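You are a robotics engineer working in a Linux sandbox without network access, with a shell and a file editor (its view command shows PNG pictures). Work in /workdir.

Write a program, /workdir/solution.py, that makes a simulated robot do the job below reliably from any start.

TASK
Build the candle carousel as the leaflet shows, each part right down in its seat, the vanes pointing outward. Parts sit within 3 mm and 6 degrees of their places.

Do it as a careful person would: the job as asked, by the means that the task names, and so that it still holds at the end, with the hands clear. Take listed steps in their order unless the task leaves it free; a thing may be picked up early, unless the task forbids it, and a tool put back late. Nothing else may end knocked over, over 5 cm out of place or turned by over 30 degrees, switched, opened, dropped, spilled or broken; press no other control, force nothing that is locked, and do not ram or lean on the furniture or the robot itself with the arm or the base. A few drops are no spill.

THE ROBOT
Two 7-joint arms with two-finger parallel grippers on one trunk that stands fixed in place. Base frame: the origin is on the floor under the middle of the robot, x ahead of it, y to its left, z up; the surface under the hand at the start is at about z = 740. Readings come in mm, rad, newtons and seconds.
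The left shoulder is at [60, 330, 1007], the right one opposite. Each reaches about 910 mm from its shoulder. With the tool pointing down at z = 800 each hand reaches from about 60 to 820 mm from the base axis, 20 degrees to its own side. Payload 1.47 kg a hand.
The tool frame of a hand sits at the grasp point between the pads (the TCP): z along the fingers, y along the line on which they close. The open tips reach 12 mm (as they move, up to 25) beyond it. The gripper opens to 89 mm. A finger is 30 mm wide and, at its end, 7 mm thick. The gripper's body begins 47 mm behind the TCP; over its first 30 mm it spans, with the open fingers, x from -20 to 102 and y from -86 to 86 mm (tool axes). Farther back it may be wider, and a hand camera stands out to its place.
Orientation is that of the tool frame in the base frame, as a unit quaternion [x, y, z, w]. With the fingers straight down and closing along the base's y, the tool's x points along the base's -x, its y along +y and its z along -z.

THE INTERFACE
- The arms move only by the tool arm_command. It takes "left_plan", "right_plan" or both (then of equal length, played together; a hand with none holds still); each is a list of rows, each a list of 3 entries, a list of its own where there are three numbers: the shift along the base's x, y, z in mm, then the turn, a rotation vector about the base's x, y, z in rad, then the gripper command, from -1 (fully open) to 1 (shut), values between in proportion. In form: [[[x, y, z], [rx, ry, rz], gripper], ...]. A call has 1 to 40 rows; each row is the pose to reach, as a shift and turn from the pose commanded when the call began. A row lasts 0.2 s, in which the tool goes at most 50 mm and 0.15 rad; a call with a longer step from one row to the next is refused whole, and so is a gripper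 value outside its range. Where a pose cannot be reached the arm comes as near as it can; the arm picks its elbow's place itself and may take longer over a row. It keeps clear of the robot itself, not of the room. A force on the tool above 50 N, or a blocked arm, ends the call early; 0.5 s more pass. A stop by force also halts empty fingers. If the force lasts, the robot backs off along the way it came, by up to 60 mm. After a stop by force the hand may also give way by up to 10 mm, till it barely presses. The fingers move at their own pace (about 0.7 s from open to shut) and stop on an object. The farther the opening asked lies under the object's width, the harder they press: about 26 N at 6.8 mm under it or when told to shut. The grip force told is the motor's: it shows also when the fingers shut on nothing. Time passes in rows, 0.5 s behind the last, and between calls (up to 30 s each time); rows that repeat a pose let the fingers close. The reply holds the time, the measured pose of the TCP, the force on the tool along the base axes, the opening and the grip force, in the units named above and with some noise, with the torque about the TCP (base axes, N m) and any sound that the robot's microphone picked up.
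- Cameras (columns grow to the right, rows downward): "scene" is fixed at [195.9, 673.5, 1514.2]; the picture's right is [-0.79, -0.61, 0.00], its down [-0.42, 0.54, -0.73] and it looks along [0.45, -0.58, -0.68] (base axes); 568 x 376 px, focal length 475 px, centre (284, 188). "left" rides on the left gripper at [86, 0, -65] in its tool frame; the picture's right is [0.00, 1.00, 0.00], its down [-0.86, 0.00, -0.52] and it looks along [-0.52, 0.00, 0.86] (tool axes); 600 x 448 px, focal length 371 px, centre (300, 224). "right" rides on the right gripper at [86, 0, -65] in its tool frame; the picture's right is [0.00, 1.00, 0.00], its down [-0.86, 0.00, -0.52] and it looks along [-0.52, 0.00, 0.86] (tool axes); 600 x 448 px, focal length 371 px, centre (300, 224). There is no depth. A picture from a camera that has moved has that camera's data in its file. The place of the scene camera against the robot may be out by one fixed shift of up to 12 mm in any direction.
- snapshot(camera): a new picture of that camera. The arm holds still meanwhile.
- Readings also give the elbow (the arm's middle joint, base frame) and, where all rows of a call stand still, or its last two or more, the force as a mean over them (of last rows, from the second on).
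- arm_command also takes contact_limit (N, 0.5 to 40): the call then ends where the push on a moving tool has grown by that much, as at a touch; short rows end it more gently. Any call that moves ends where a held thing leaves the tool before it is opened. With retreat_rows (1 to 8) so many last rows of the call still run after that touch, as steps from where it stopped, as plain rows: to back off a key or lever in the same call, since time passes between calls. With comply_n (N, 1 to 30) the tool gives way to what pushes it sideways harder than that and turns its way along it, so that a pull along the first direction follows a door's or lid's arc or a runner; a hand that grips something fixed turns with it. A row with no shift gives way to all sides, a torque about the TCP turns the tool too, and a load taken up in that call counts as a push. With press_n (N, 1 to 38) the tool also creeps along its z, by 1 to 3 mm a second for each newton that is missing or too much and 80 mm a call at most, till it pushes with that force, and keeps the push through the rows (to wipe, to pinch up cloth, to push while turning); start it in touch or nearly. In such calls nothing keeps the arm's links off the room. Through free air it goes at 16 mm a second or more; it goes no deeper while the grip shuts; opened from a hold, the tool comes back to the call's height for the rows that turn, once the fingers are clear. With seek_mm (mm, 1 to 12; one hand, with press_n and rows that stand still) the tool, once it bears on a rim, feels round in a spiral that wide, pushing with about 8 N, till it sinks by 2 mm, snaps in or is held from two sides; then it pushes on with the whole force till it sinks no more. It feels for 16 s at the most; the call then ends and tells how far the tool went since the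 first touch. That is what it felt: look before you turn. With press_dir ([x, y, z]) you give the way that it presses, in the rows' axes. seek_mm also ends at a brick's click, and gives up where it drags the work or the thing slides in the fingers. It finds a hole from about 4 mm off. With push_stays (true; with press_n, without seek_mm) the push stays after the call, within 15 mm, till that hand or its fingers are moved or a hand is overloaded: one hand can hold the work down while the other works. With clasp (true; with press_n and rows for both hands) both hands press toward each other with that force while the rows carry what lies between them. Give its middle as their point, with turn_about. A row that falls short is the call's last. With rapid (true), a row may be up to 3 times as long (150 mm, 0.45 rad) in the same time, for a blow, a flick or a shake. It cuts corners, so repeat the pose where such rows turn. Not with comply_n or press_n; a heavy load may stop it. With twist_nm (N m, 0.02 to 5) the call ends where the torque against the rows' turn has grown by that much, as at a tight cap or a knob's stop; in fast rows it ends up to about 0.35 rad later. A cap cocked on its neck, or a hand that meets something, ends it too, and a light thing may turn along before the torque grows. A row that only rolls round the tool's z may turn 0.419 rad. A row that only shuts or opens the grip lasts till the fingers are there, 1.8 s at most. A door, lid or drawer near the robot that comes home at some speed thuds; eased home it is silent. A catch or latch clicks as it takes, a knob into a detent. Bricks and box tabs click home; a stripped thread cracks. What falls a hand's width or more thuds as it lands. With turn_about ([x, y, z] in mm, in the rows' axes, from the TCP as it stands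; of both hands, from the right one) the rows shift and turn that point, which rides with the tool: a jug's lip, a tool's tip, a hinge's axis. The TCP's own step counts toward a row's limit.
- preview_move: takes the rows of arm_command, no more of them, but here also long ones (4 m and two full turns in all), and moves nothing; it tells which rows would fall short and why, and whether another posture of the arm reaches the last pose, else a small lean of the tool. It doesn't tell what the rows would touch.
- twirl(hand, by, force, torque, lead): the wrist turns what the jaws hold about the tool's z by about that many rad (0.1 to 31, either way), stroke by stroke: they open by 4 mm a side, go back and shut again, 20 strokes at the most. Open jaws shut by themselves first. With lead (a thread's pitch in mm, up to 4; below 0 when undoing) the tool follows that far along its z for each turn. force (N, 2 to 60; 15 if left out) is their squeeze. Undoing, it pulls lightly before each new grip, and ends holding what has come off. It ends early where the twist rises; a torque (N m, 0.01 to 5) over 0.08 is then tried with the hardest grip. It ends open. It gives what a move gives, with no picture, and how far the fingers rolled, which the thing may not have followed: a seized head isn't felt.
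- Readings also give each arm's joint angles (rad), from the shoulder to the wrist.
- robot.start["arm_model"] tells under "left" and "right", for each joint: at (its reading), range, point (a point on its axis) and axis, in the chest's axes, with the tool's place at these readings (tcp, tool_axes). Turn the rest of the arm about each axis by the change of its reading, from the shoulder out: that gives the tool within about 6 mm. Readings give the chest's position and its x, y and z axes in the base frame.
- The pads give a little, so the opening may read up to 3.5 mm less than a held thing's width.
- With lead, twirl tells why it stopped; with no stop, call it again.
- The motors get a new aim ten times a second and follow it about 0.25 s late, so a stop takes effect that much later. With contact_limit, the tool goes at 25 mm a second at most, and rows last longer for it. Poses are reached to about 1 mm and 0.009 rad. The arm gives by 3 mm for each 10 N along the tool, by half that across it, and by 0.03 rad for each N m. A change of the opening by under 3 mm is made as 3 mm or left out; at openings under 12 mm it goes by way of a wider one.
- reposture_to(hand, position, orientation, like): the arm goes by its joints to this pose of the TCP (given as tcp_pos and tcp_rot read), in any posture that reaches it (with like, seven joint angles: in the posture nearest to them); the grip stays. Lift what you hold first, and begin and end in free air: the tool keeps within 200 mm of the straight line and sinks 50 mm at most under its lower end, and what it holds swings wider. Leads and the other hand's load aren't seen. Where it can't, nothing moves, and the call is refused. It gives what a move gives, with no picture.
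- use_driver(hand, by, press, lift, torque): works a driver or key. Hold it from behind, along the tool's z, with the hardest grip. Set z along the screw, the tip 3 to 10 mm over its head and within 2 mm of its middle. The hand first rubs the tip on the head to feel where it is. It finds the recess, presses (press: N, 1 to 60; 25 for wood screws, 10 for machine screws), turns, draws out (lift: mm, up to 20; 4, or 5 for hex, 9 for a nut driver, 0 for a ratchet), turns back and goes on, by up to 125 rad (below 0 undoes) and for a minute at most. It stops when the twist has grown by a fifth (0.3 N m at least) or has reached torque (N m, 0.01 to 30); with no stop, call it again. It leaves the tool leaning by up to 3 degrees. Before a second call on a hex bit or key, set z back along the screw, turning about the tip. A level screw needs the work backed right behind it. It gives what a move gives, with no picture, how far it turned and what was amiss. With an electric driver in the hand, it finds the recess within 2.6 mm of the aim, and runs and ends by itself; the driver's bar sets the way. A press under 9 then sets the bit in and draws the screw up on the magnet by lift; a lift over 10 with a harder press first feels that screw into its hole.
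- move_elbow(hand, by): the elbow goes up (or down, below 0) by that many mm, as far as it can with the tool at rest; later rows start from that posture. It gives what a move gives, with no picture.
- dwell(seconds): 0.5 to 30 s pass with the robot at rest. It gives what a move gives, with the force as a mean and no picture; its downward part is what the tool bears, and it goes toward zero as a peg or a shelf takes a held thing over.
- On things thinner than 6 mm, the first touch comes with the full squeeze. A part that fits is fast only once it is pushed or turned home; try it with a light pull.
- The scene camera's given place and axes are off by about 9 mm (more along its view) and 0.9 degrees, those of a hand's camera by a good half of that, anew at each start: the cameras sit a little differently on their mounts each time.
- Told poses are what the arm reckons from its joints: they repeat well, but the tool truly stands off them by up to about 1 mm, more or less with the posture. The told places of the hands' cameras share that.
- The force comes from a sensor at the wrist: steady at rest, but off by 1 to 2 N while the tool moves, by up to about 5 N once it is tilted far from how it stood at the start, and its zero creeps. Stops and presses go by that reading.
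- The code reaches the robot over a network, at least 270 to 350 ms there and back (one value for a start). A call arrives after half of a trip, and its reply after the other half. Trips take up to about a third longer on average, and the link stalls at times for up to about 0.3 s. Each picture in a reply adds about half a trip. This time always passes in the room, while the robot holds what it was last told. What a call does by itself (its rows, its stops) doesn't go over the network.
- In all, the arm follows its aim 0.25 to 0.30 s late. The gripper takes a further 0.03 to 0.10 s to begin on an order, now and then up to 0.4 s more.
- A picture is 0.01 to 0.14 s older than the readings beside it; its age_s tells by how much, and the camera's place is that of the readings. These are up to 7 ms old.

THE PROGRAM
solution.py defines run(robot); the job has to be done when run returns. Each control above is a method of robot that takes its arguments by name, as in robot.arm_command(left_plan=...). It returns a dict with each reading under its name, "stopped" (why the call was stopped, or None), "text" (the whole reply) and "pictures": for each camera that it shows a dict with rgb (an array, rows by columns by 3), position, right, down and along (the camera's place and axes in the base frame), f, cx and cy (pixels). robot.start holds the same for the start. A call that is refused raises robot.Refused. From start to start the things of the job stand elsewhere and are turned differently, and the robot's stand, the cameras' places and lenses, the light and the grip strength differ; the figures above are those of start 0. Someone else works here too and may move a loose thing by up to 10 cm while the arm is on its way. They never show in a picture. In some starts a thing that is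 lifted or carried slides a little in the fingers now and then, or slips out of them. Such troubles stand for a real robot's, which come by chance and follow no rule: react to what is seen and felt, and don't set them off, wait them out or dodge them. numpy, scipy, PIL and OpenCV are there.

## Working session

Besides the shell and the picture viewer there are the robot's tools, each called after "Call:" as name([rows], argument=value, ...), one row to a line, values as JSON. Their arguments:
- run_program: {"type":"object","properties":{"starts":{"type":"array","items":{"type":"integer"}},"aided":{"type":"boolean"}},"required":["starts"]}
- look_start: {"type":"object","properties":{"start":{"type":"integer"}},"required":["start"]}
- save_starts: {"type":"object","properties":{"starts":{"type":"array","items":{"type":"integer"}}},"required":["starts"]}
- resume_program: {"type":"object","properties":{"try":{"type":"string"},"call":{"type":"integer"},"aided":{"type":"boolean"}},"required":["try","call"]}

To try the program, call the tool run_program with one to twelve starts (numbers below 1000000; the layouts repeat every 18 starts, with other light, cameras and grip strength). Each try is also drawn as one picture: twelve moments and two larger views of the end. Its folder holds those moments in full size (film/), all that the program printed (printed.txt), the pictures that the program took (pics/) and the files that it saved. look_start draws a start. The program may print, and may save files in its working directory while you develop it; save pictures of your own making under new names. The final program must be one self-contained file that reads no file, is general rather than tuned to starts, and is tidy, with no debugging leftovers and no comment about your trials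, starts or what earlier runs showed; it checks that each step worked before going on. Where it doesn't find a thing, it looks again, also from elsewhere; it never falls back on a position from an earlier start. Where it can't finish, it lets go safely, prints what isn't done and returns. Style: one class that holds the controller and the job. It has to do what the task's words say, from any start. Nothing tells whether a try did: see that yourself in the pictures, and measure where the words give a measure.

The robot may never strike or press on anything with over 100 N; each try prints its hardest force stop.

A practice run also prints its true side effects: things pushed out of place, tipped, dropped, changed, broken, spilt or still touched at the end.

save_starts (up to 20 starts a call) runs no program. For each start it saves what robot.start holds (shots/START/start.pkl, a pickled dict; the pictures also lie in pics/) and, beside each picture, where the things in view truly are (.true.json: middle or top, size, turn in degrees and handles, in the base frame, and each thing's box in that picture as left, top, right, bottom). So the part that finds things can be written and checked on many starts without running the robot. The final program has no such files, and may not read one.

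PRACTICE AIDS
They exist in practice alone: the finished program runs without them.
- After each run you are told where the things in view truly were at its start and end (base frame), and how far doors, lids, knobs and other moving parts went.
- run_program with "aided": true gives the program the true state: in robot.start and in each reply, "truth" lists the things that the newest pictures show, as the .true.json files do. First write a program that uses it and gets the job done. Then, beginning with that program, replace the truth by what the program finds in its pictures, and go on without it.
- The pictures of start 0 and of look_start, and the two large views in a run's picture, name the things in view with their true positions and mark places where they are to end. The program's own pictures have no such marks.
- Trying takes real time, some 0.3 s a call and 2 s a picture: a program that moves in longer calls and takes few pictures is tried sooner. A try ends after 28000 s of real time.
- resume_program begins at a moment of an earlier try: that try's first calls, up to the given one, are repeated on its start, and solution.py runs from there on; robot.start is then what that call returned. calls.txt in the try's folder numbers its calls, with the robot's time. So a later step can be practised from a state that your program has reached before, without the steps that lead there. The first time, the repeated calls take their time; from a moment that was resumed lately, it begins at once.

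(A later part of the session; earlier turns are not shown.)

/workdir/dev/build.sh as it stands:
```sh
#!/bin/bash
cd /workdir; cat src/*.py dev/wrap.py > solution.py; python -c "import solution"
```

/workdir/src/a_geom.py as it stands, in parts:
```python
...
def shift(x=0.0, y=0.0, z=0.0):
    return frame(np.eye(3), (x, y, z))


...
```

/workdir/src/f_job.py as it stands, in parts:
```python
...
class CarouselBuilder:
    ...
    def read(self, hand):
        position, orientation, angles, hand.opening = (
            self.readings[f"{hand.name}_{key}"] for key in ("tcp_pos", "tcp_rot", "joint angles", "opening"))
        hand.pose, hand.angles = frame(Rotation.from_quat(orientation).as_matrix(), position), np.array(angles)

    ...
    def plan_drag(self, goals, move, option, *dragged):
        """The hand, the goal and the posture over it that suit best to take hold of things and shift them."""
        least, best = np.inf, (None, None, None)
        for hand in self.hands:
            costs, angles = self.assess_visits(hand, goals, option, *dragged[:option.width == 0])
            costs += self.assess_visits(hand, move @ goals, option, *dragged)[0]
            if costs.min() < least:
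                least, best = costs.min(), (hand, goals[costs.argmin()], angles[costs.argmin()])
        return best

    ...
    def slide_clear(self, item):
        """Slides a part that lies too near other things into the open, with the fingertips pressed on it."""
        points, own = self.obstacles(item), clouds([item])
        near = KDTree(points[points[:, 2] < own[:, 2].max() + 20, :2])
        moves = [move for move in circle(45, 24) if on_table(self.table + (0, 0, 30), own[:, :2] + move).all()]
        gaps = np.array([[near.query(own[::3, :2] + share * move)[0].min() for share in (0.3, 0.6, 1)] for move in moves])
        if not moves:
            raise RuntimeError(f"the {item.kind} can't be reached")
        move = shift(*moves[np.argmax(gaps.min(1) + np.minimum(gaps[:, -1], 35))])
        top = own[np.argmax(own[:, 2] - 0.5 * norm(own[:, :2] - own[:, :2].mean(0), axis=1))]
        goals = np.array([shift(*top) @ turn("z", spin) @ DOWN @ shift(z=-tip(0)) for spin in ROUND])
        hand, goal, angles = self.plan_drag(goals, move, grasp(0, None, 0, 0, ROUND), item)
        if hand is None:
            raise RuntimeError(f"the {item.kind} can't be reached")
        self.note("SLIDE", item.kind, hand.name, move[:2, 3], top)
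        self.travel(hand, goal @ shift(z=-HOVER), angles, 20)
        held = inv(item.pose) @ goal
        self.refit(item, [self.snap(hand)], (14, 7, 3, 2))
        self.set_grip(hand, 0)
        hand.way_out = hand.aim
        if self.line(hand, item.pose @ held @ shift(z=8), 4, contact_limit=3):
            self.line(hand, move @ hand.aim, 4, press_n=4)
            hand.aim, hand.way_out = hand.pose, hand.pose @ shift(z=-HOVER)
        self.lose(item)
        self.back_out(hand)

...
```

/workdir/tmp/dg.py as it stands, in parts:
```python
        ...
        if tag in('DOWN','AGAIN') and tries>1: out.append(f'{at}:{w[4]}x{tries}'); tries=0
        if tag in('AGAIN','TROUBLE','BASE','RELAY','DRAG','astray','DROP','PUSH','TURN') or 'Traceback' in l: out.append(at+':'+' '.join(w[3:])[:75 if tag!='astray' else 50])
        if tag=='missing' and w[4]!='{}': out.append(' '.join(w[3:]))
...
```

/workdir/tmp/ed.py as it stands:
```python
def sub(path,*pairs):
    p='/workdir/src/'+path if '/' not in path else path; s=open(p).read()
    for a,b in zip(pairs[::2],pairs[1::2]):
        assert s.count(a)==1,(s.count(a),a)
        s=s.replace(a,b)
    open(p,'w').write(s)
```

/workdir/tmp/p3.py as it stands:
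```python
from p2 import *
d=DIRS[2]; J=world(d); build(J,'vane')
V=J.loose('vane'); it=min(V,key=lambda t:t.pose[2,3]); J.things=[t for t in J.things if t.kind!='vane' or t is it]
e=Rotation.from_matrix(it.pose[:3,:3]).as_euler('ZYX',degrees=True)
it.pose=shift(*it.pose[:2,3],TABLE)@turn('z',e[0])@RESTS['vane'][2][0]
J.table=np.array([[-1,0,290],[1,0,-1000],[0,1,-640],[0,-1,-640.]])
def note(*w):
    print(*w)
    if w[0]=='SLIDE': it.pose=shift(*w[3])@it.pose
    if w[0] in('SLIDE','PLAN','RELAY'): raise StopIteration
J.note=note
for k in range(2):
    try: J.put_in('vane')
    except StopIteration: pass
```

```bash
cd /workdir/tmp; cat > e1.py <<'E'
from ed import sub
sub('f_job.py',''', *dragged[:option.width == 0])''',''')''','''        top = own[np.argmax(own[:, 2] - 0.5 * norm(own[:, :2] - own[:, :2].mean(0), axis=1))]
''','''        top = own.mean(0)
        top[2] = own[norm(own[:, :2] - top[:2], axis=1) < 18, 2].max() + 2
''','''@ held @ shift(z=8), 4''','''@ held @ shift(z=10), 4''')
s=open('dg.py').read().replace("'PUSH','TURN'","'TEST','SLIDE'"); open('dg.py','w').write(s)
E
python e1.py; OMP_NUM_THREADS=1 python p3.py; cd ..; dev/build.sh; cp -r src tmp/src_017
```

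```text
SLIDE vane right [ -0. -45.] [ 359.38 -319.81  760.91]
PLAN vane right 2.4 pitch 8
```

Call:
run_program(starts=[72,73,74,75,77,81,83,84,85,86,87,89], aided=true)

```text
start 72: the program ran to its end; ended at 1010 s after 465 calls; force stops 0; side effects: none; picture: runs/017_start72/film.png
truly, at the start (base frame, mm): carousel base middle [667.0, -84.0, 760.0], turned 82.0 degrees; carousel turntable middle [580.0, 193.0, 756.0], turned -100.0 degrees; little fir tree middle [383.0, 59.0, 768.0], turned -62.0 degrees; little fir tree middle [743.0, 173.0, 768.0], turned 177.0 degrees; carousel pillar middle [673.0, 185.0, 830.0], turned -90.0 degrees; carousel pillar middle [673.0, 125.0, 830.0], turned -90.0 degrees; cross beam middle [675.0, 443.0, 747.0], turned -141.0 degrees; brass spindle middle [674.0, 243.0, 826.0], turned -90.0 degrees; carousel candle middle [508.0, -475.0, 778.0], turned -90.0 degrees; carousel candle middle [558.0, -475.0, 778.0], turned -90.0 degrees; carousel candle middle [608.0, -475.0, 778.0], turned -90.0 degrees; carousel candle middle [658.0, -475.0, 778.0], turned -90.0 degrees; vane hub middle [807.0, 260.0, 748.0], turned -130.0 degrees; carousel vane middle [431.0, -83.0, 747.0], turned -163.0 degrees; carousel vane middle [490.0, -315.0, 762.0], turned 0.0 degrees; carousel vane middle [490.0, -385.0, 762.0], turned 0.0 degrees
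truly, at the end (base frame, mm): carousel base middle [635.0, -92.0, 760.0], turned 73.0 degrees; carousel turntable middle [635.0, -92.0, 780.0], turned -91.0 degrees; little fir tree middle [665.0, -93.0, 793.0], turned -139.0 degrees; little fir tree middle [620.0, -118.0, 793.0], turned 53.0 degrees; little fir tree middle [621.0, -66.0, 793.0], turned 157.0 degrees; carousel pillar middle [654.0, -29.0, 822.0], turned -121.0 degrees; carousel pillar middle [616.0, -155.0, 822.0], turned -121.0 degrees; cross beam middle [635.0, -92.0, 889.0], turned 73.0 degrees; brass spindle middle [635.0, -92.0, 855.0], turned -122.0 degrees; carousel candle middle [710.0, -52.0, 798.0], turned -92.0 degrees; carousel candle middle [675.0, -167.0, 798.0], turned -77.0 degrees; carousel candle middle [595.0, -17.0, 798.0], turned 57.0 degrees; carousel candle middle [560.0, -133.0, 798.0], turned -63.0 degrees; vane hub middle [635.0, -92.0, 922.0], turned -150.0 degrees; carousel vane middle [579.0, -59.0, 931.0], turned 150.0 degrees; carousel vane middle [692.0, -59.0, 931.0], turned 30.0 degrees
The carousel is built.

start 73: the program ran to its end; ended at 1050 s after 475 calls; force stops 0; side effects: none; picture: runs/017_start73/film.png
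truly, at the start (base frame, mm): carousel base middle [598.0, -71.0, 760.0], turned -90.0 degrees; carousel turntable middle [447.0, 257.0, 756.0], turned 155.0 degrees; little fir tree middle [651.0, 313.0, 768.0], turned -98.0 degrees; little fir tree middle [401.0, 154.0, 768.0], turned -148.0 degrees; little fir tree middle [828.0, 202.0, 768.0], turned -164.0 degrees; carousel pillar middle [673.0, 185.0, 830.0], turned -90.0 degrees; carousel pillar middle [673.0, 125.0, 830.0], turned -90.0 degrees; cross beam middle [593.0, 155.0, 747.0], turned -80.0 degrees; brass spindle middle [674.0, 243.0, 826.0], turned -90.0 degrees; carousel candle middle [508.0, -475.0, 778.0], turned -90.0 degrees; carousel candle middle [558.0, -475.0, 778.0], turned -90.0 degrees; carousel candle middle [608.0, -475.0, 778.0], turned -90.0 degrees; carousel candle middle [658.0, -475.0, 778.0], turned -90.0 degrees; vane hub middle [394.0, -15.0, 748.0], turned 128.0 degrees; carousel vane middle [490.0, -245.0, 762.0], turned 0.0 degrees; carousel vane middle [490.0, -315.0, 762.0], turned 0.0 degrees
truly, at the end (base frame, mm): carousel base middle [598.0, -71.0, 760.0], turned -90.0 degrees; carousel turntable middle [598.0, -71.0, 780.0], turned 121.0 degrees; little fir tree middle [598.0, -41.0, 793.0], turned 156.0 degrees; little fir tree middle [625.0, -85.0, 793.0], turned -42.0 degrees; little fir tree middle [573.0, -86.0, 793.0], turned 104.0 degrees; carousel pillar middle [599.0, -137.0, 822.0], turned -100.0 degrees; carousel pillar middle [598.0, -5.0, 822.0], turned -105.0 degrees; cross beam middle [598.0, -70.0, 889.0], turned -90.0 degrees; brass spindle middle [599.0, -70.0, 855.0], turned -122.0 degrees; carousel candle middle [659.0, -130.0, 798.0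], turned -60.0 degrees; carousel candle middle [659.0, -10.0, 798.0], turned -45.0 degrees; carousel candle middle [539.0, -131.0, 798.0], turned 87.0 degrees; carousel candle middle [538.0, -11.0, 798.0], turned -44.0 degrees; vane hub middle [599.0, -70.0, 922.0], turned 107.0 degrees; carousel vane middle [662.0, -84.0, 931.0], turned -13.0 degrees; carousel vane middle [535.0, -55.0, 931.0], turned 167.0 degrees
Setback: the fingers met something beside the tree
The carousel is built.

start 74: the program ran to its end; ended at 1201 s after 553 calls; force stops 0; side effects: none; picture: runs/017_start74/film.png
truly, at the start (base frame, mm): carousel base middle [479.0, 16.0, 760.0], turned -87.0 degrees; carousel turntable middle [384.0, 263.0, 756.0], turned 11.0 degrees; little fir tree middle [473.0, 257.0, 768.0], turned -79.0 degrees; little fir tree middle [487.0, 304.0, 768.0], turned -55.0 degrees; little fir tree middle [571.0, 507.0, 768.0], turned 107.0 degrees; carousel pillar middle [623.0, 285.0, 830.0], turned -90.0 degrees; carousel pillar middle [623.0, 225.0, 830.0], turned -90.0 degrees; cross beam middle [654.0, 82.0, 747.0], turned -105.0 degrees; brass spindle middle [624.0, 343.0, 826.0], turned -90.0 degrees; carousel candle middle [458.0, -375.0, 778.0], turned -90.0 degrees; carousel candle middle [508.0, -375.0, 778.0], turned -90.0 degrees; carousel candle middle [558.0, -375.0, 778.0], turned -90.0 degrees; carousel candle middle [608.0, -375.0, 778.0], turned -90.0 degrees; vane hub middle [698.0, 330.0, 748.0], turned 98.0 degrees; carousel vane middle [440.0, -145.0, 762.0], turned 0.0 degrees; carousel vane middle [440.0, -215.0, 762.0], turned 0.0 degrees
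truly, at the end (base frame, mm): carousel base middle [479.0, 16.0, 760.0], turned -87.0 degrees; carousel turntable middle [479.0, 16.0, 780.0], turned -27.0 degrees; little fir tree middle [495.0, -9.0, 793.0], turned -77.0 degrees; little fir tree middle [493.0, 43.0, 793.0], turned -94.0 degrees; little fir tree middle [449.0, 14.0, 793.0], turned 18.0 degrees; carousel pillar middle [475.0, 82.0, 822.0], turned -119.0 degrees; carousel pillar middle [483.0, -50.0, 822.0], turned -114.0 degrees; cross beam middle [479.0, 17.0, 889.0], turned -87.0 degrees; brass spindle middle [479.0, 16.0, 855.0], turned -133.0 degrees; carousel candle middle [543.0, -40.0, 798.0], turned -72.0 degrees; carousel candle middle [536.0, 80.0, 798.0], turned -56.0 degrees; carousel candle middle [422.0, -47.0, 798.0], turned 77.0 degrees; carousel candle middle [415.0, 73.0, 798.0], turned -28.0 degrees; vane hub middle [479.0, 17.0, 922.0], turned 60.0 degrees; carousel vane middle [545.0, 17.0, 931.0], turned 0.0 degrees; carousel vane middle [414.0, 16.0, 931.0], turned -180.0 degrees
The carousel is built.

start 75: the program ran to its end; ended at 1393 s after 551 calls; force stops 0; side effects: none; picture: runs/017_start75/film.png
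truly, at the start (base frame, mm): carousel base middle [614.0, -33.0, 760.0], turned -82.0 degrees; carousel turntable middle [559.0, 201.0, 756.0], turned 144.0 degrees; little fir tree middle [442.0, 316.0, 768.0], turned 1.0 degrees; little fir tree middle [766.0, 126.0, 768.0], turned 125.0 degrees; little fir tree middle [868.0, 346.0, 768.0], turned 6.0 degrees; carousel pillar middle [723.0, 235.0, 830.0], turned -90.0 degrees; carousel pillar middle [723.0, 175.0, 830.0], turned -90.0 degrees; cross beam middle [577.0, 314.0, 747.0], turned -172.0 degrees; brass spindle middle [724.0, 293.0, 826.0], turned -90.0 degrees; carousel candle middle [558.0, -425.0, 778.0], turned -90.0 degrees; carousel candle middle [608.0, -425.0, 778.0], turned -90.0 degrees; carousel candle middle [658.0, -425.0, 778.0], turned -90.0 degrees; carousel candle middle [708.0, -425.0, 778.0], turned -90.0 degrees; vane hub middle [811.0, 248.0, 748.0], turned -166.0 degrees; carousel vane middle [442.0, -182.0, 747.0], turned -93.0 degrees; carousel vane middle [562.0, -199.0, 747.0], turned -3.0 degrees
truly, at the end (base frame, mm): carousel base middle [588.0, -55.0, 760.0], turned -87.0 degrees; carousel turntable middle [588.0, -55.0, 780.0], turned 124.0 degrees; little fir tree middle [586.0, -25.0, 793.0], turned -5.0 degrees; little fir tree middle [563.0, -72.0, 793.0], turned -126.0 degrees; carousel pillar middle [585.0, 11.0, 822.0], turned -120.0 degrees; carousel pillar middle [591.0, -122.0, 822.0], turned -118.0 degrees; cross beam middle [588.0, -56.0, 889.0], turned 93.0 degrees; brass spindle middle [588.0, -55.0, 855.0], turned -103.0 degrees; carousel candle middle [651.0, -112.0, 798.0], turned -117.0 degrees; carousel candle middle [645.0, 7.0, 798.0],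 turned -104.0 degrees; carousel candle middle [530.0, -118.0, 798.0], turned 91.0 degrees; carousel candle middle [525.0, 2.0, 798.0], turned -42.0 degrees; vane hub middle [588.0, -55.0, 922.0], turned 153.0 degrees; carousel vane middle [562.0, -200.0, 747.0], turned -3.0 degrees; carousel vane middle [533.0, -90.0, 931.0], turned -147.0 degrees; carousel vane middle [643.0, -19.0, 931.0], turned 33.0 degrees
Setback: the candle's seat can't be reached
Setback: the vane has been moved
Setback: the grip on the vane isn't right
Setback: the grip on the vane isn't right
Setback: the grip on the vane isn't right
Setback: the grip on the vane isn't right
Setback: the grip on the vane isn't right
Setback: the grip on the vane isn't right
Not in their seats: vane, vane

start 77: the program ran to its end; ended at 1056 s after 485 calls; force stops 0; side effects: none; picture: runs/017_start77/film.png
truly, at the start (base frame, mm): carousel base middle [556.0, 6.0, 760.0], turned 95.0 degrees; carousel turntable middle [536.0, 262.0, 756.0], turned -74.0 degrees; little fir tree middle [433.0, 231.0, 768.0], turned 33.0 degrees; little fir tree middle [536.0, 497.0, 768.0], turned 112.0 degrees; little fir tree middle [795.0, 308.0, 768.0], turned -90.0 degrees; carousel pillar middle [723.0, 235.0, 830.0], turned -90.0 degrees; carousel pillar middle [723.0, 175.0, 830.0], turned -90.0 degrees; cross beam middle [652.0, 230.0, 747.0], turned 110.0 degrees; brass spindle middle [724.0, 293.0, 826.0], turned -90.0 degrees; carousel candle middle [558.0, -425.0, 778.0], turned -90.0 degrees; carousel candle middle [608.0, -425.0, 778.0], turned -90.0 degrees; carousel candle middle [658.0, -425.0, 778.0], turned -90.0 degrees; carousel candle middle [708.0, -425.0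, 778.0], turned -90.0 degrees; vane hub middle [774.0, 77.0, 748.0], turned -111.0 degrees; carousel vane middle [540.0, -195.0, 762.0], turned 0.0 degrees; carousel vane middle [540.0, -265.0, 762.0], turned 0.0 degrees
truly, at the end (base frame, mm): carousel base middle [556.0, 6.0, 760.0], turned 95.0 degrees; carousel turntable middle [556.0, 6.0, 780.0], turned -107.0 degrees; little fir tree middle [549.0, 35.0, 793.0], turned 53.0 degrees; little fir tree middle [534.0, -15.0, 793.0], turned -151.0 degrees; carousel pillar middle [563.0, -60.0, 822.0], turned -113.0 degrees; carousel pillar middle [550.0, 72.0, 822.0], turned -100.0 degrees; cross beam middle [556.0, 6.0, 889.0], turned 96.0 degrees; brass spindle middle [556.0, 6.0, 855.0], turned -116.0 degrees; carousel candle middle [622.0, -48.0, 798.0], turned -70.0 degrees; carousel candle middle [490.0, 60.0, 798.0], turned -39.0 degrees; vane hub middle [555.0, 6.0, 922.0], turned -129.0 degrees; carousel vane middle [491.0, 16.0, 931.0], turned 171.0 degrees; carousel vane middle [620.0, -3.0, 931.0], turned -9.0 degrees; carousel vane middle [579.0, -54.0, 931.0], turned -69.0 degrees; carousel vane middle [596.0, 57.0, 931.0], turned 51.0 degrees; carousel vane middle [514.0, -45.0, 931.0], turned -129.0 degrees
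The carousel is built.

start 81: the program ran to its end; ended at 958 s after 465 calls; force stops 0; side effects: none; picture: runs/017_start81/film.png
truly, at the start (base frame, mm): carousel base middle [450.0, -7.0, 760.0], turned 83.0 degrees; carousel turntable middle [655.0, 125.0, 756.0], turned 5.0 degrees; little fir tree middle [480.0, 234.0, 768.0], turned -15.0 degrees; little fir tree middle [479.0, 189.0, 768.0], turned -31.0 degrees; little fir tree middle [374.0, 281.0, 768.0], turned -28.0 degrees; carousel pillar middle [573.0, 235.0, 830.0], turned -90.0 degrees; carousel pillar middle [573.0, 175.0, 830.0], turned -90.0 degrees; cross beam middle [593.0, 454.0, 747.0], turned -28.0 degrees; brass spindle middle [574.0, 293.0, 826.0], turned -90.0 degrees; carousel candle middle [408.0, -425.0, 778.0], turned -90.0 degrees; carousel candle middle [458.0, -425.0, 778.0], turned -90.0 degrees; carousel candle middle [508.0, -425.0, 778.0], turned -90.0 degrees; carousel candle middle [558.0, -425.0, 778.0], turned -90.0 degrees; vane hub middle [335.0, 360.0, 748.0], turned -173.0 degrees; carousel vane middle [390.0, -195.0, 762.0], turned 0.0 degrees; carousel vane middle [390.0, -265.0, 762.0], turned 0.0 degrees
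truly, at the end (base frame, mm): carousel base middle [450.0, -7.0, 760.0], turned 83.0 degrees; carousel turntable middle [450.0, -7.0, 780.0], turned -23.0 degrees; little fir tree middle [421.0, -11.0, 793.0], turned -69.0 degrees; little fir tree middle [462.0, 20.0, 793.0], turned -69.0 degrees; little fir tree middle [468.0, -32.0, 793.0], turned -19.0 degrees; carousel pillar middle [442.0, -73.0, 822.0], turned -129.0 degrees; carousel pillar middle [459.0, 58.0, 822.0], turned -112.0 degrees; cross beam middle [450.0, -7.0, 889.0], turned -97.0 degrees; brass spindle middle [451.0, -7.0, 855.0], turned -127.0 degrees; carousel candle middle [518.0, 45.0, 798.0], turned -67.0 degrees; carousel candle middle [398.0, 60.0, 798.0], turned 66.0 degrees; carousel candle middle [383.0, -59.0, 798.0], turned -36.0 degrees; vane hub middle [451.0, -7.0, 922.0], turned 143.0 degrees; carousel vane middle [504.0, -46.0, 931.0], turned -37.0 degrees; carousel vane middle [399.0, 32.0, 931.0], turned 143.0 degrees; carousel vane middle [511.0, 19.0, 930.0], turned 23.0 degrees
The carousel is built.

start 83: the program ran to its end; ended at 1009 s after 487 calls; force stops 0; side effects: none; picture: runs/017_start83/film.png
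truly, at the start (base frame, mm): carousel base middle [507.0, 27.0, 760.0], turned 176.0 degrees; carousel turntable middle [452.0, 249.0, 756.0], turned -87.0 degrees; little fir tree middle [340.0, 234.0, 768.0], turned 144.0 degrees; little fir tree middle [455.0, 521.0, 768.0], turned 0.0 degrees; little fir tree middle [674.0, 132.0, 768.0], turned -172.0 degrees; carousel pillar middle [623.0, 285.0, 830.0], turned -90.0 degrees; carousel pillar middle [623.0, 225.0, 830.0], turned -90.0 degrees; cross beam middle [533.0, 268.0, 747.0], turned -93.0 degrees; brass spindle middle [624.0, 343.0, 826.0], turned -90.0 degrees; carousel candle middle [458.0, -375.0, 778.0], turned -90.0 degrees; carousel candle middle [508.0, -375.0, 778.0], turned -90.0 degrees; carousel candle middle [558.0, -375.0, 778.0], turned -90.0 degrees; carousel candle middle [608.0, -375.0, 778.0], turned -90.0 degrees; vane hub middle [388.0, 392.0, 748.0], turned -72.0 degrees; carousel vane middle [440.0, -145.0, 762.0], turned 0.0 degrees; carousel vane middle [440.0, -215.0, 762.0], turned 0.0 degrees
truly, at the end (base frame, mm): carousel base middle [507.0, 27.0, 760.0], turned 176.0 degrees; carousel turntable middle [508.0, 27.0, 780.0], turned -113.0 degrees; little fir tree middle [535.0, 15.0, 793.0], turned -178.0 degrees; little fir tree middle [504.0, 57.0, 793.0], turned -67.0 degrees; little fir tree middle [484.0, 9.0, 793.0], turned 135.0 degrees; carousel pillar middle [441.0, 32.0, 822.0], turned -127.0 degrees; carousel pillar middle [573.0, 23.0, 822.0], turned -109.0 degrees; cross beam middle [508.0, 27.0, 889.0], turned -4.0 degrees; brass spindle middle [508.0, 27.0, 855.0], turned -124.0 degrees; carousel candle middle [563.0, -37.0, 798.0], turned -154.0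 degrees; carousel candle middle [451.0, 92.0, 798.0], turned -19.0 degrees; carousel candle middle [443.0, -28.0, 798.0], turned -154.0 degrees; vane hub middle [508.0, 27.0, 922.0], turned -124.0 degrees; carousel vane middle [573.0, 23.0, 931.0], turned -4.0 degrees; carousel vane middle [443.0, 32.0, 931.0], turned 176.0 degrees; carousel vane middle [472.0, -27.0, 931.0], turned -124.0 degrees
The carousel is built.

start 84: the program ran to its end; ended at 950 s after 474 calls; force stops 0; side effects: none; picture: runs/017_start84/film.png
truly, at the start (base frame, mm): carousel base middle [508.0, 80.0, 760.0], turned -80.0 degrees; carousel turntable middle [417.0, 278.0, 756.0], turned 17.0 degrees; little fir tree middle [770.0, 347.0, 768.0], turned -10.0 degrees; little fir tree middle [721.0, 577.0, 768.0], turned 122.0 degrees; little fir tree middle [352.0, 370.0, 768.0], turned 45.0 degrees; carousel pillar middle [623.0, 335.0, 830.0], turned -90.0 degrees; carousel pillar middle [623.0, 275.0, 830.0], turned -90.0 degrees; cross beam middle [547.0, 334.0, 747.0], turned -90.0 degrees; brass spindle middle [624.0, 393.0, 826.0], turned -90.0 degrees; carousel candle middle [458.0, -325.0, 778.0], turned -90.0 degrees; carousel candle middle [508.0, -325.0, 778.0], turned -90.0 degrees; carousel candle middle [558.0, -325.0, 778.0], turned -90.0 degrees; carousel candle middle [608.0, -325.0, 778.0], turned -90.0 degrees; vane hub middle [381.0, 438.0, 748.0], turned 158.0 degrees; carousel vane middle [440.0, -95.0, 762.0], turned 0.0 degrees; carousel vane middle [440.0, -165.0, 762.0], turned 0.0 degrees
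truly, at the end (base frame, mm): carousel base middle [508.0, 80.0, 760.0], turned -80.0 degrees; carousel turntable middle [508.0, 80.0, 780.0], turned -4.0 degrees; little fir tree middle [482.0, 67.0, 793.0], turned -121.0 degrees; little fir tree middle [511.0, 109.0, 793.0], turned 15.0 degrees; little fir tree middle [533.0, 63.0, 793.0], turned 42.0 degrees; carousel pillar middle [497.0, 145.0, 822.0], turned -111.0 degrees; carousel pillar middle [520.0, 15.0, 822.0], turned -126.0 degrees; cross beam middle [509.0, 80.0, 889.0], turned -80.0 degrees; brass spindle middle [508.0, 80.0, 855.0], turned -125.0 degrees; carousel candle middle [578.0, 31.0, 798.0], turned -79.0 degrees; carousel candle middle [460.0, 10.0, 798.0], turned 85.0 degrees; carousel candle middle [439.0, 128.0, 798.0], turned -49.0 degrees; vane hub middle [508.0, 80.0, 922.0], turned 115.0 degrees; carousel vane middle [574.0, 75.0, 931.0], turned -5.0 degrees; carousel vane middle [443.0, 86.0, 931.0], turned 175.0 degrees; carousel vane middle [546.0, 134.0, 930.0], turned 55.0 degrees
Setback: the beam has been moved
The carousel is built.

start 85: the program ran to its end; ended at 1094 s after 493 calls; force stops 0; side effects: none; picture: runs/017_start85/film.png
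truly, at the start (base frame, mm): carousel base middle [660.0, -35.0, 760.0], turned -84.0 degrees; carousel turntable middle [503.0, 203.0, 756.0], turned -50.0 degrees; little fir tree middle [724.0, 136.0, 768.0], turned -63.0 degrees; little fir tree middle [615.0, 127.0, 768.0], turned -9.0 degrees; little fir tree middle [488.0, 470.0, 768.0], turned -134.0 degrees; carousel pillar middle [673.0, 235.0, 830.0], turned -90.0 degrees; carousel pillar middle [673.0, 175.0, 830.0], turned -90.0 degrees; cross beam middle [804.0, 328.0, 747.0], turned 115.0 degrees; carousel candle middle [508.0, -425.0, 778.0], turned -90.0 degrees; carousel candle middle [558.0, -425.0, 778.0], turned -90.0 degrees; carousel candle middle [608.0, -425.0, 778.0], turned -90.0 degrees; carousel candle middle [658.0, -425.0, 778.0], turned -90.0 degrees; vane hub middle [574.0, 510.0, 748.0], turned 9.0 degrees; carousel vane middle [444.0, -145.0, 747.0], turned 27.0 degrees; carousel vane middle [490.0, -265.0, 762.0], turned 0.0 degrees; carousel vane middle [398.0, -396.0, 747.0], turned 111.0 degrees
truly, at the end (base frame, mm): carousel base middle [629.0, -24.0, 760.0], turned -74.0 degrees; carousel turntable middle [629.0, -24.0, 780.0], turned 75.0 degrees; little fir tree middle [600.0, -16.0, 793.0], turned -151.0 degrees; little fir tree middle [637.0, -53.0, 793.0], turned -69.0 degrees; little fir tree middle [650.0, -3.0, 793.0], turned -134.0 degrees; carousel pillar middle [611.0, 39.0, 822.0], turned -89.0 degrees; carousel pillar middle [647.0, -88.0, 822.0], turned -104.0 degrees; cross beam middle [629.0, -24.0, 889.0], turned 106.0 degrees; brass spindle middle [629.0, -24.0, 855.0], turned -104.0 degrees; carousel candle middle [704.0, -65.0, 798.0], turned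 -134.0 degrees; carousel candle middle [670.0, 50.0, 798.0], turned -134.0 degrees; carousel candle middle [588.0, -99.0, 798.0], turned -60.0 degrees; carousel candle middle [555.0, 17.0, 798.0], turned -44.0 degrees; vane hub middle [629.0, -24.0, 922.0], turned -28.0 degrees; carousel vane middle [631.0, -90.0, 931.0], turned -88.0 degrees; carousel vane middle [687.0, -56.0, 931.0], turned -28.0 degrees
The carousel is built.

start 86: the program ran to its end; ended at 1149 s after 561 calls; force stops 0; side effects: none; picture: runs/017_start86/film.png
truly, at the start (base frame, mm): carousel base middle [460.0, 72.0, 760.0], turned -16.0 degrees; carousel turntable middle [387.0, 273.0, 756.0], turned -171.0 degrees; little fir tree middle [362.0, 396.0, 768.0], turned 160.0 degrees; little fir tree middle [696.0, 227.0, 768.0], turned -148.0 degrees; little fir tree middle [519.0, 560.0, 768.0], turned -87.0 degrees; carousel pillar middle [623.0, 335.0, 830.0], turned -90.0 degrees; carousel pillar middle [623.0, 275.0, 830.0], turned -90.0 degrees; cross beam middle [537.0, 334.0, 747.0], turned -86.0 degrees; brass spindle middle [624.0, 393.0, 826.0], turned -90.0 degrees; carousel candle middle [458.0, -325.0, 778.0], turned -90.0 degrees; carousel candle middle [508.0, -325.0, 778.0], turned -90.0 degrees; carousel candle middle [558.0, -325.0, 778.0], turned -90.0 degrees; carousel candle middle [608.0, -325.0, 778.0], turned -90.0 degrees; vane hub middle [732.0, 414.0, 748.0], turned 74.0 degrees; carousel vane middle [440.0, -95.0, 762.0], turned 0.0 degrees; carousel vane middle [440.0, -165.0, 762.0], turned 0.0 degrees
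truly, at the end (base frame, mm): carousel base middle [460.0, 72.0, 760.0], turned -16.0 degrees; carousel turntable middle [460.0, 72.0, 780.0], turned 158.0 degrees; little fir tree middle [442.0, 96.0, 793.0], turned 152.0 degrees; little fir tree middle [490.0, 76.0, 793.0], turned -152.0 degrees; carousel pillar middle [524.0, 53.0, 822.0], turned -119.0 degrees; carousel pillar middle [397.0, 90.0, 822.0], turned -120.0 degrees; cross beam middle [461.0, 72.0, 889.0], turned -16.0 degrees; brass spindle middle [461.0, 72.0, 855.0], turned -122.0 degrees; carousel candle middle [501.0, -3.0, 798.0], turned -166.0 degrees; carousel candle middle [386.0, 31.0, 798.0], turned 178.0 degrees; vane hub middle [462.0, 71.0, 922.0], turned 43.0 degrees; carousel vane middle [399.0, 90.0, 931.0], turned 163.0 degrees; carousel vane middle [524.0, 52.0, 930.0], turned -17.0 degrees; carousel vane middle [476.0, 7.0, 930.0], turned -77.0 degrees; carousel vane middle [510.0, 116.0, 930.0], turned 43.0 degrees; carousel vane middle [414.0, 27.0, 931.0], turned -137.0 degrees
Setback: a vane isn't right down in its seat
The carousel is built.

start 87: the program ran to its end; ended at 1029 s after 481 calls; force stops 0; side effects: none; picture: runs/017_start87/film.png
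truly, at the start (base frame, mm): carousel base middle [627.0, -8.0, 760.0], turned 30.0 degrees; carousel turntable middle [468.0, 286.0, 756.0], turned 158.0 degrees; little fir tree middle [446.0, 174.0, 768.0], turned 20.0 degrees; little fir tree middle [790.0, 197.0, 768.0], turned 162.0 degrees; little fir tree middle [704.0, 409.0, 768.0], turned 45.0 degrees; carousel pillar middle [673.0, 235.0, 830.0], turned -90.0 degrees; carousel pillar middle [673.0, 175.0, 830.0], turned -90.0 degrees; cross beam middle [594.0, 246.0, 747.0], turned -85.0 degrees; brass spindle middle [674.0, 293.0, 826.0], turned -90.0 degrees; carousel candle middle [508.0, -425.0, 778.0], turned -90.0 degrees; carousel candle middle [558.0, -425.0, 778.0], turned -90.0 degrees; carousel candle middle [608.0, -425.0, 778.0], turned -90.0 degrees; carousel candle middle [658.0, -425.0, 778.0], turned -90.0 degrees; vane hub middle [420.0, 66.0, 748.0], turned -129.0 degrees; carousel vane middle [392.0, -201.0, 747.0], turned -86.0 degrees; carousel vane middle [490.0, -265.0, 762.0], turned 0.0 degrees
truly, at the end (base frame, mm): carousel base middle [627.0, -8.0, 760.0], turned 30.0 degrees; carousel turntable middle [627.0, -8.0, 780.0], turned 136.0 degrees; little fir tree middle [656.0, -16.0, 793.0], turned 65.0 degrees; little fir tree middle [606.0, -30.0, 793.0], turned 41.0 degrees; little fir tree middle [619.0, 20.0, 793.0], turned 1.0 degrees; carousel pillar middle [570.0, -41.0, 822.0], turned -121.0 degrees; carousel pillar middle [684.0, 25.0, 822.0], turned -105.0 degrees; cross beam middle [627.0, -8.0, 889.0], turned -150.0 degrees; brass spindle middle [627.0, -8.0, 855.0], turned -106.0 degrees; carousel candle middle [709.0, -30.0, 798.0], turned -166.0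 degrees; carousel candle middle [650.0, 74.0, 798.0], turned 75.0 degrees; carousel candle middle [605.0, -90.0, 798.0], turned -122.0 degrees; carousel candle middle [545.0, 14.0, 798.0], turned 30.0 degrees; vane hub middle [627.0, -8.0, 922.0], turned -73.0 degrees; carousel vane middle [672.0, 40.0, 930.0], turned 47.0 degrees; carousel vane middle [609.0, 55.0, 931.0], turned 107.0 degrees
The carousel is built.

start 89: the program ran to its end; ended at 995 s after 472 calls; force stops 0; side effects: none; picture: runs/017_start89/film.png
truly, at the start (base frame, mm): carousel base middle [533.0, -20.0, 760.0], turned -90.0 degrees; carousel turntable middle [459.0, 189.0, 756.0], turned -75.0 degrees; little fir tree middle [373.0, 437.0, 768.0], turned -48.0 degrees; little fir tree middle [570.0, 152.0, 768.0], turned -126.0 degrees; little fir tree middle [478.0, 335.0, 768.0], turned -10.0 degrees; carousel pillar middle [623.0, 235.0, 830.0], turned -90.0 degrees; carousel pillar middle [623.0, 175.0, 830.0], turned -90.0 degrees; cross beam middle [553.0, 462.0, 747.0], turned -7.0 degrees; brass spindle middle [624.0, 293.0, 826.0], turned -90.0 degrees; carousel candle middle [458.0, -425.0, 778.0], turned -90.0 degrees; carousel candle middle [508.0, -425.0, 778.0], turned -90.0 degrees; carousel candle middle [558.0, -425.0, 778.0], turned -90.0 degrees; carousel candle middle [608.0, -425.0, 778.0], turned -90.0 degrees; vane hub middle [670.0, 151.0, 748.0], turned 52.0 degrees; carousel vane middle [351.0, -69.0, 747.0], turned 115.0 degrees; carousel vane middle [464.0, -274.0, 747.0], turned 1.0 degrees
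truly, at the end (base frame, mm): carousel base middle [533.0, -20.0, 760.0], turned -90.0 degrees; carousel turntable middle [533.0, -20.0, 780.0], turned -89.0 degrees; little fir tree middle [563.0, -20.0, 793.0], turned -121.0 degrees; little fir tree middle [518.0, 6.0, 793.0], turned -9.0 degrees; carousel pillar middle [533.0, 46.0, 822.0], turned -118.0 degrees; carousel pillar middle [533.0, -86.0, 822.0], turned -120.0 degrees; cross beam middle [533.0, -20.0, 889.0], turned -90.0 degrees; brass spindle middle [533.0, -20.0, 855.0], turned -120.0 degrees; carousel candle middle [593.0, -80.0, 798.0], turned -76.0 degrees; carousel candle middle [593.0, 40.0, 798.0], turned -91.0 degrees; carousel candle middle [473.0, 40.0, 798.0], turned 74.0 degrees; vane hub middle [533.0, -20.0, 922.0], turned 46.0 degrees; carousel vane middle [597.0, -36.0, 930.0], turned -14.0 degrees; carousel vane middle [470.0, -4.0, 931.0], turned 166.0 degrees; carousel vane middle [551.0, -83.0, 931.0], turned -74.0 degrees; carousel vane middle [516.0, 43.0, 931.0], turned 106.0 degrees
The carousel is built.
```

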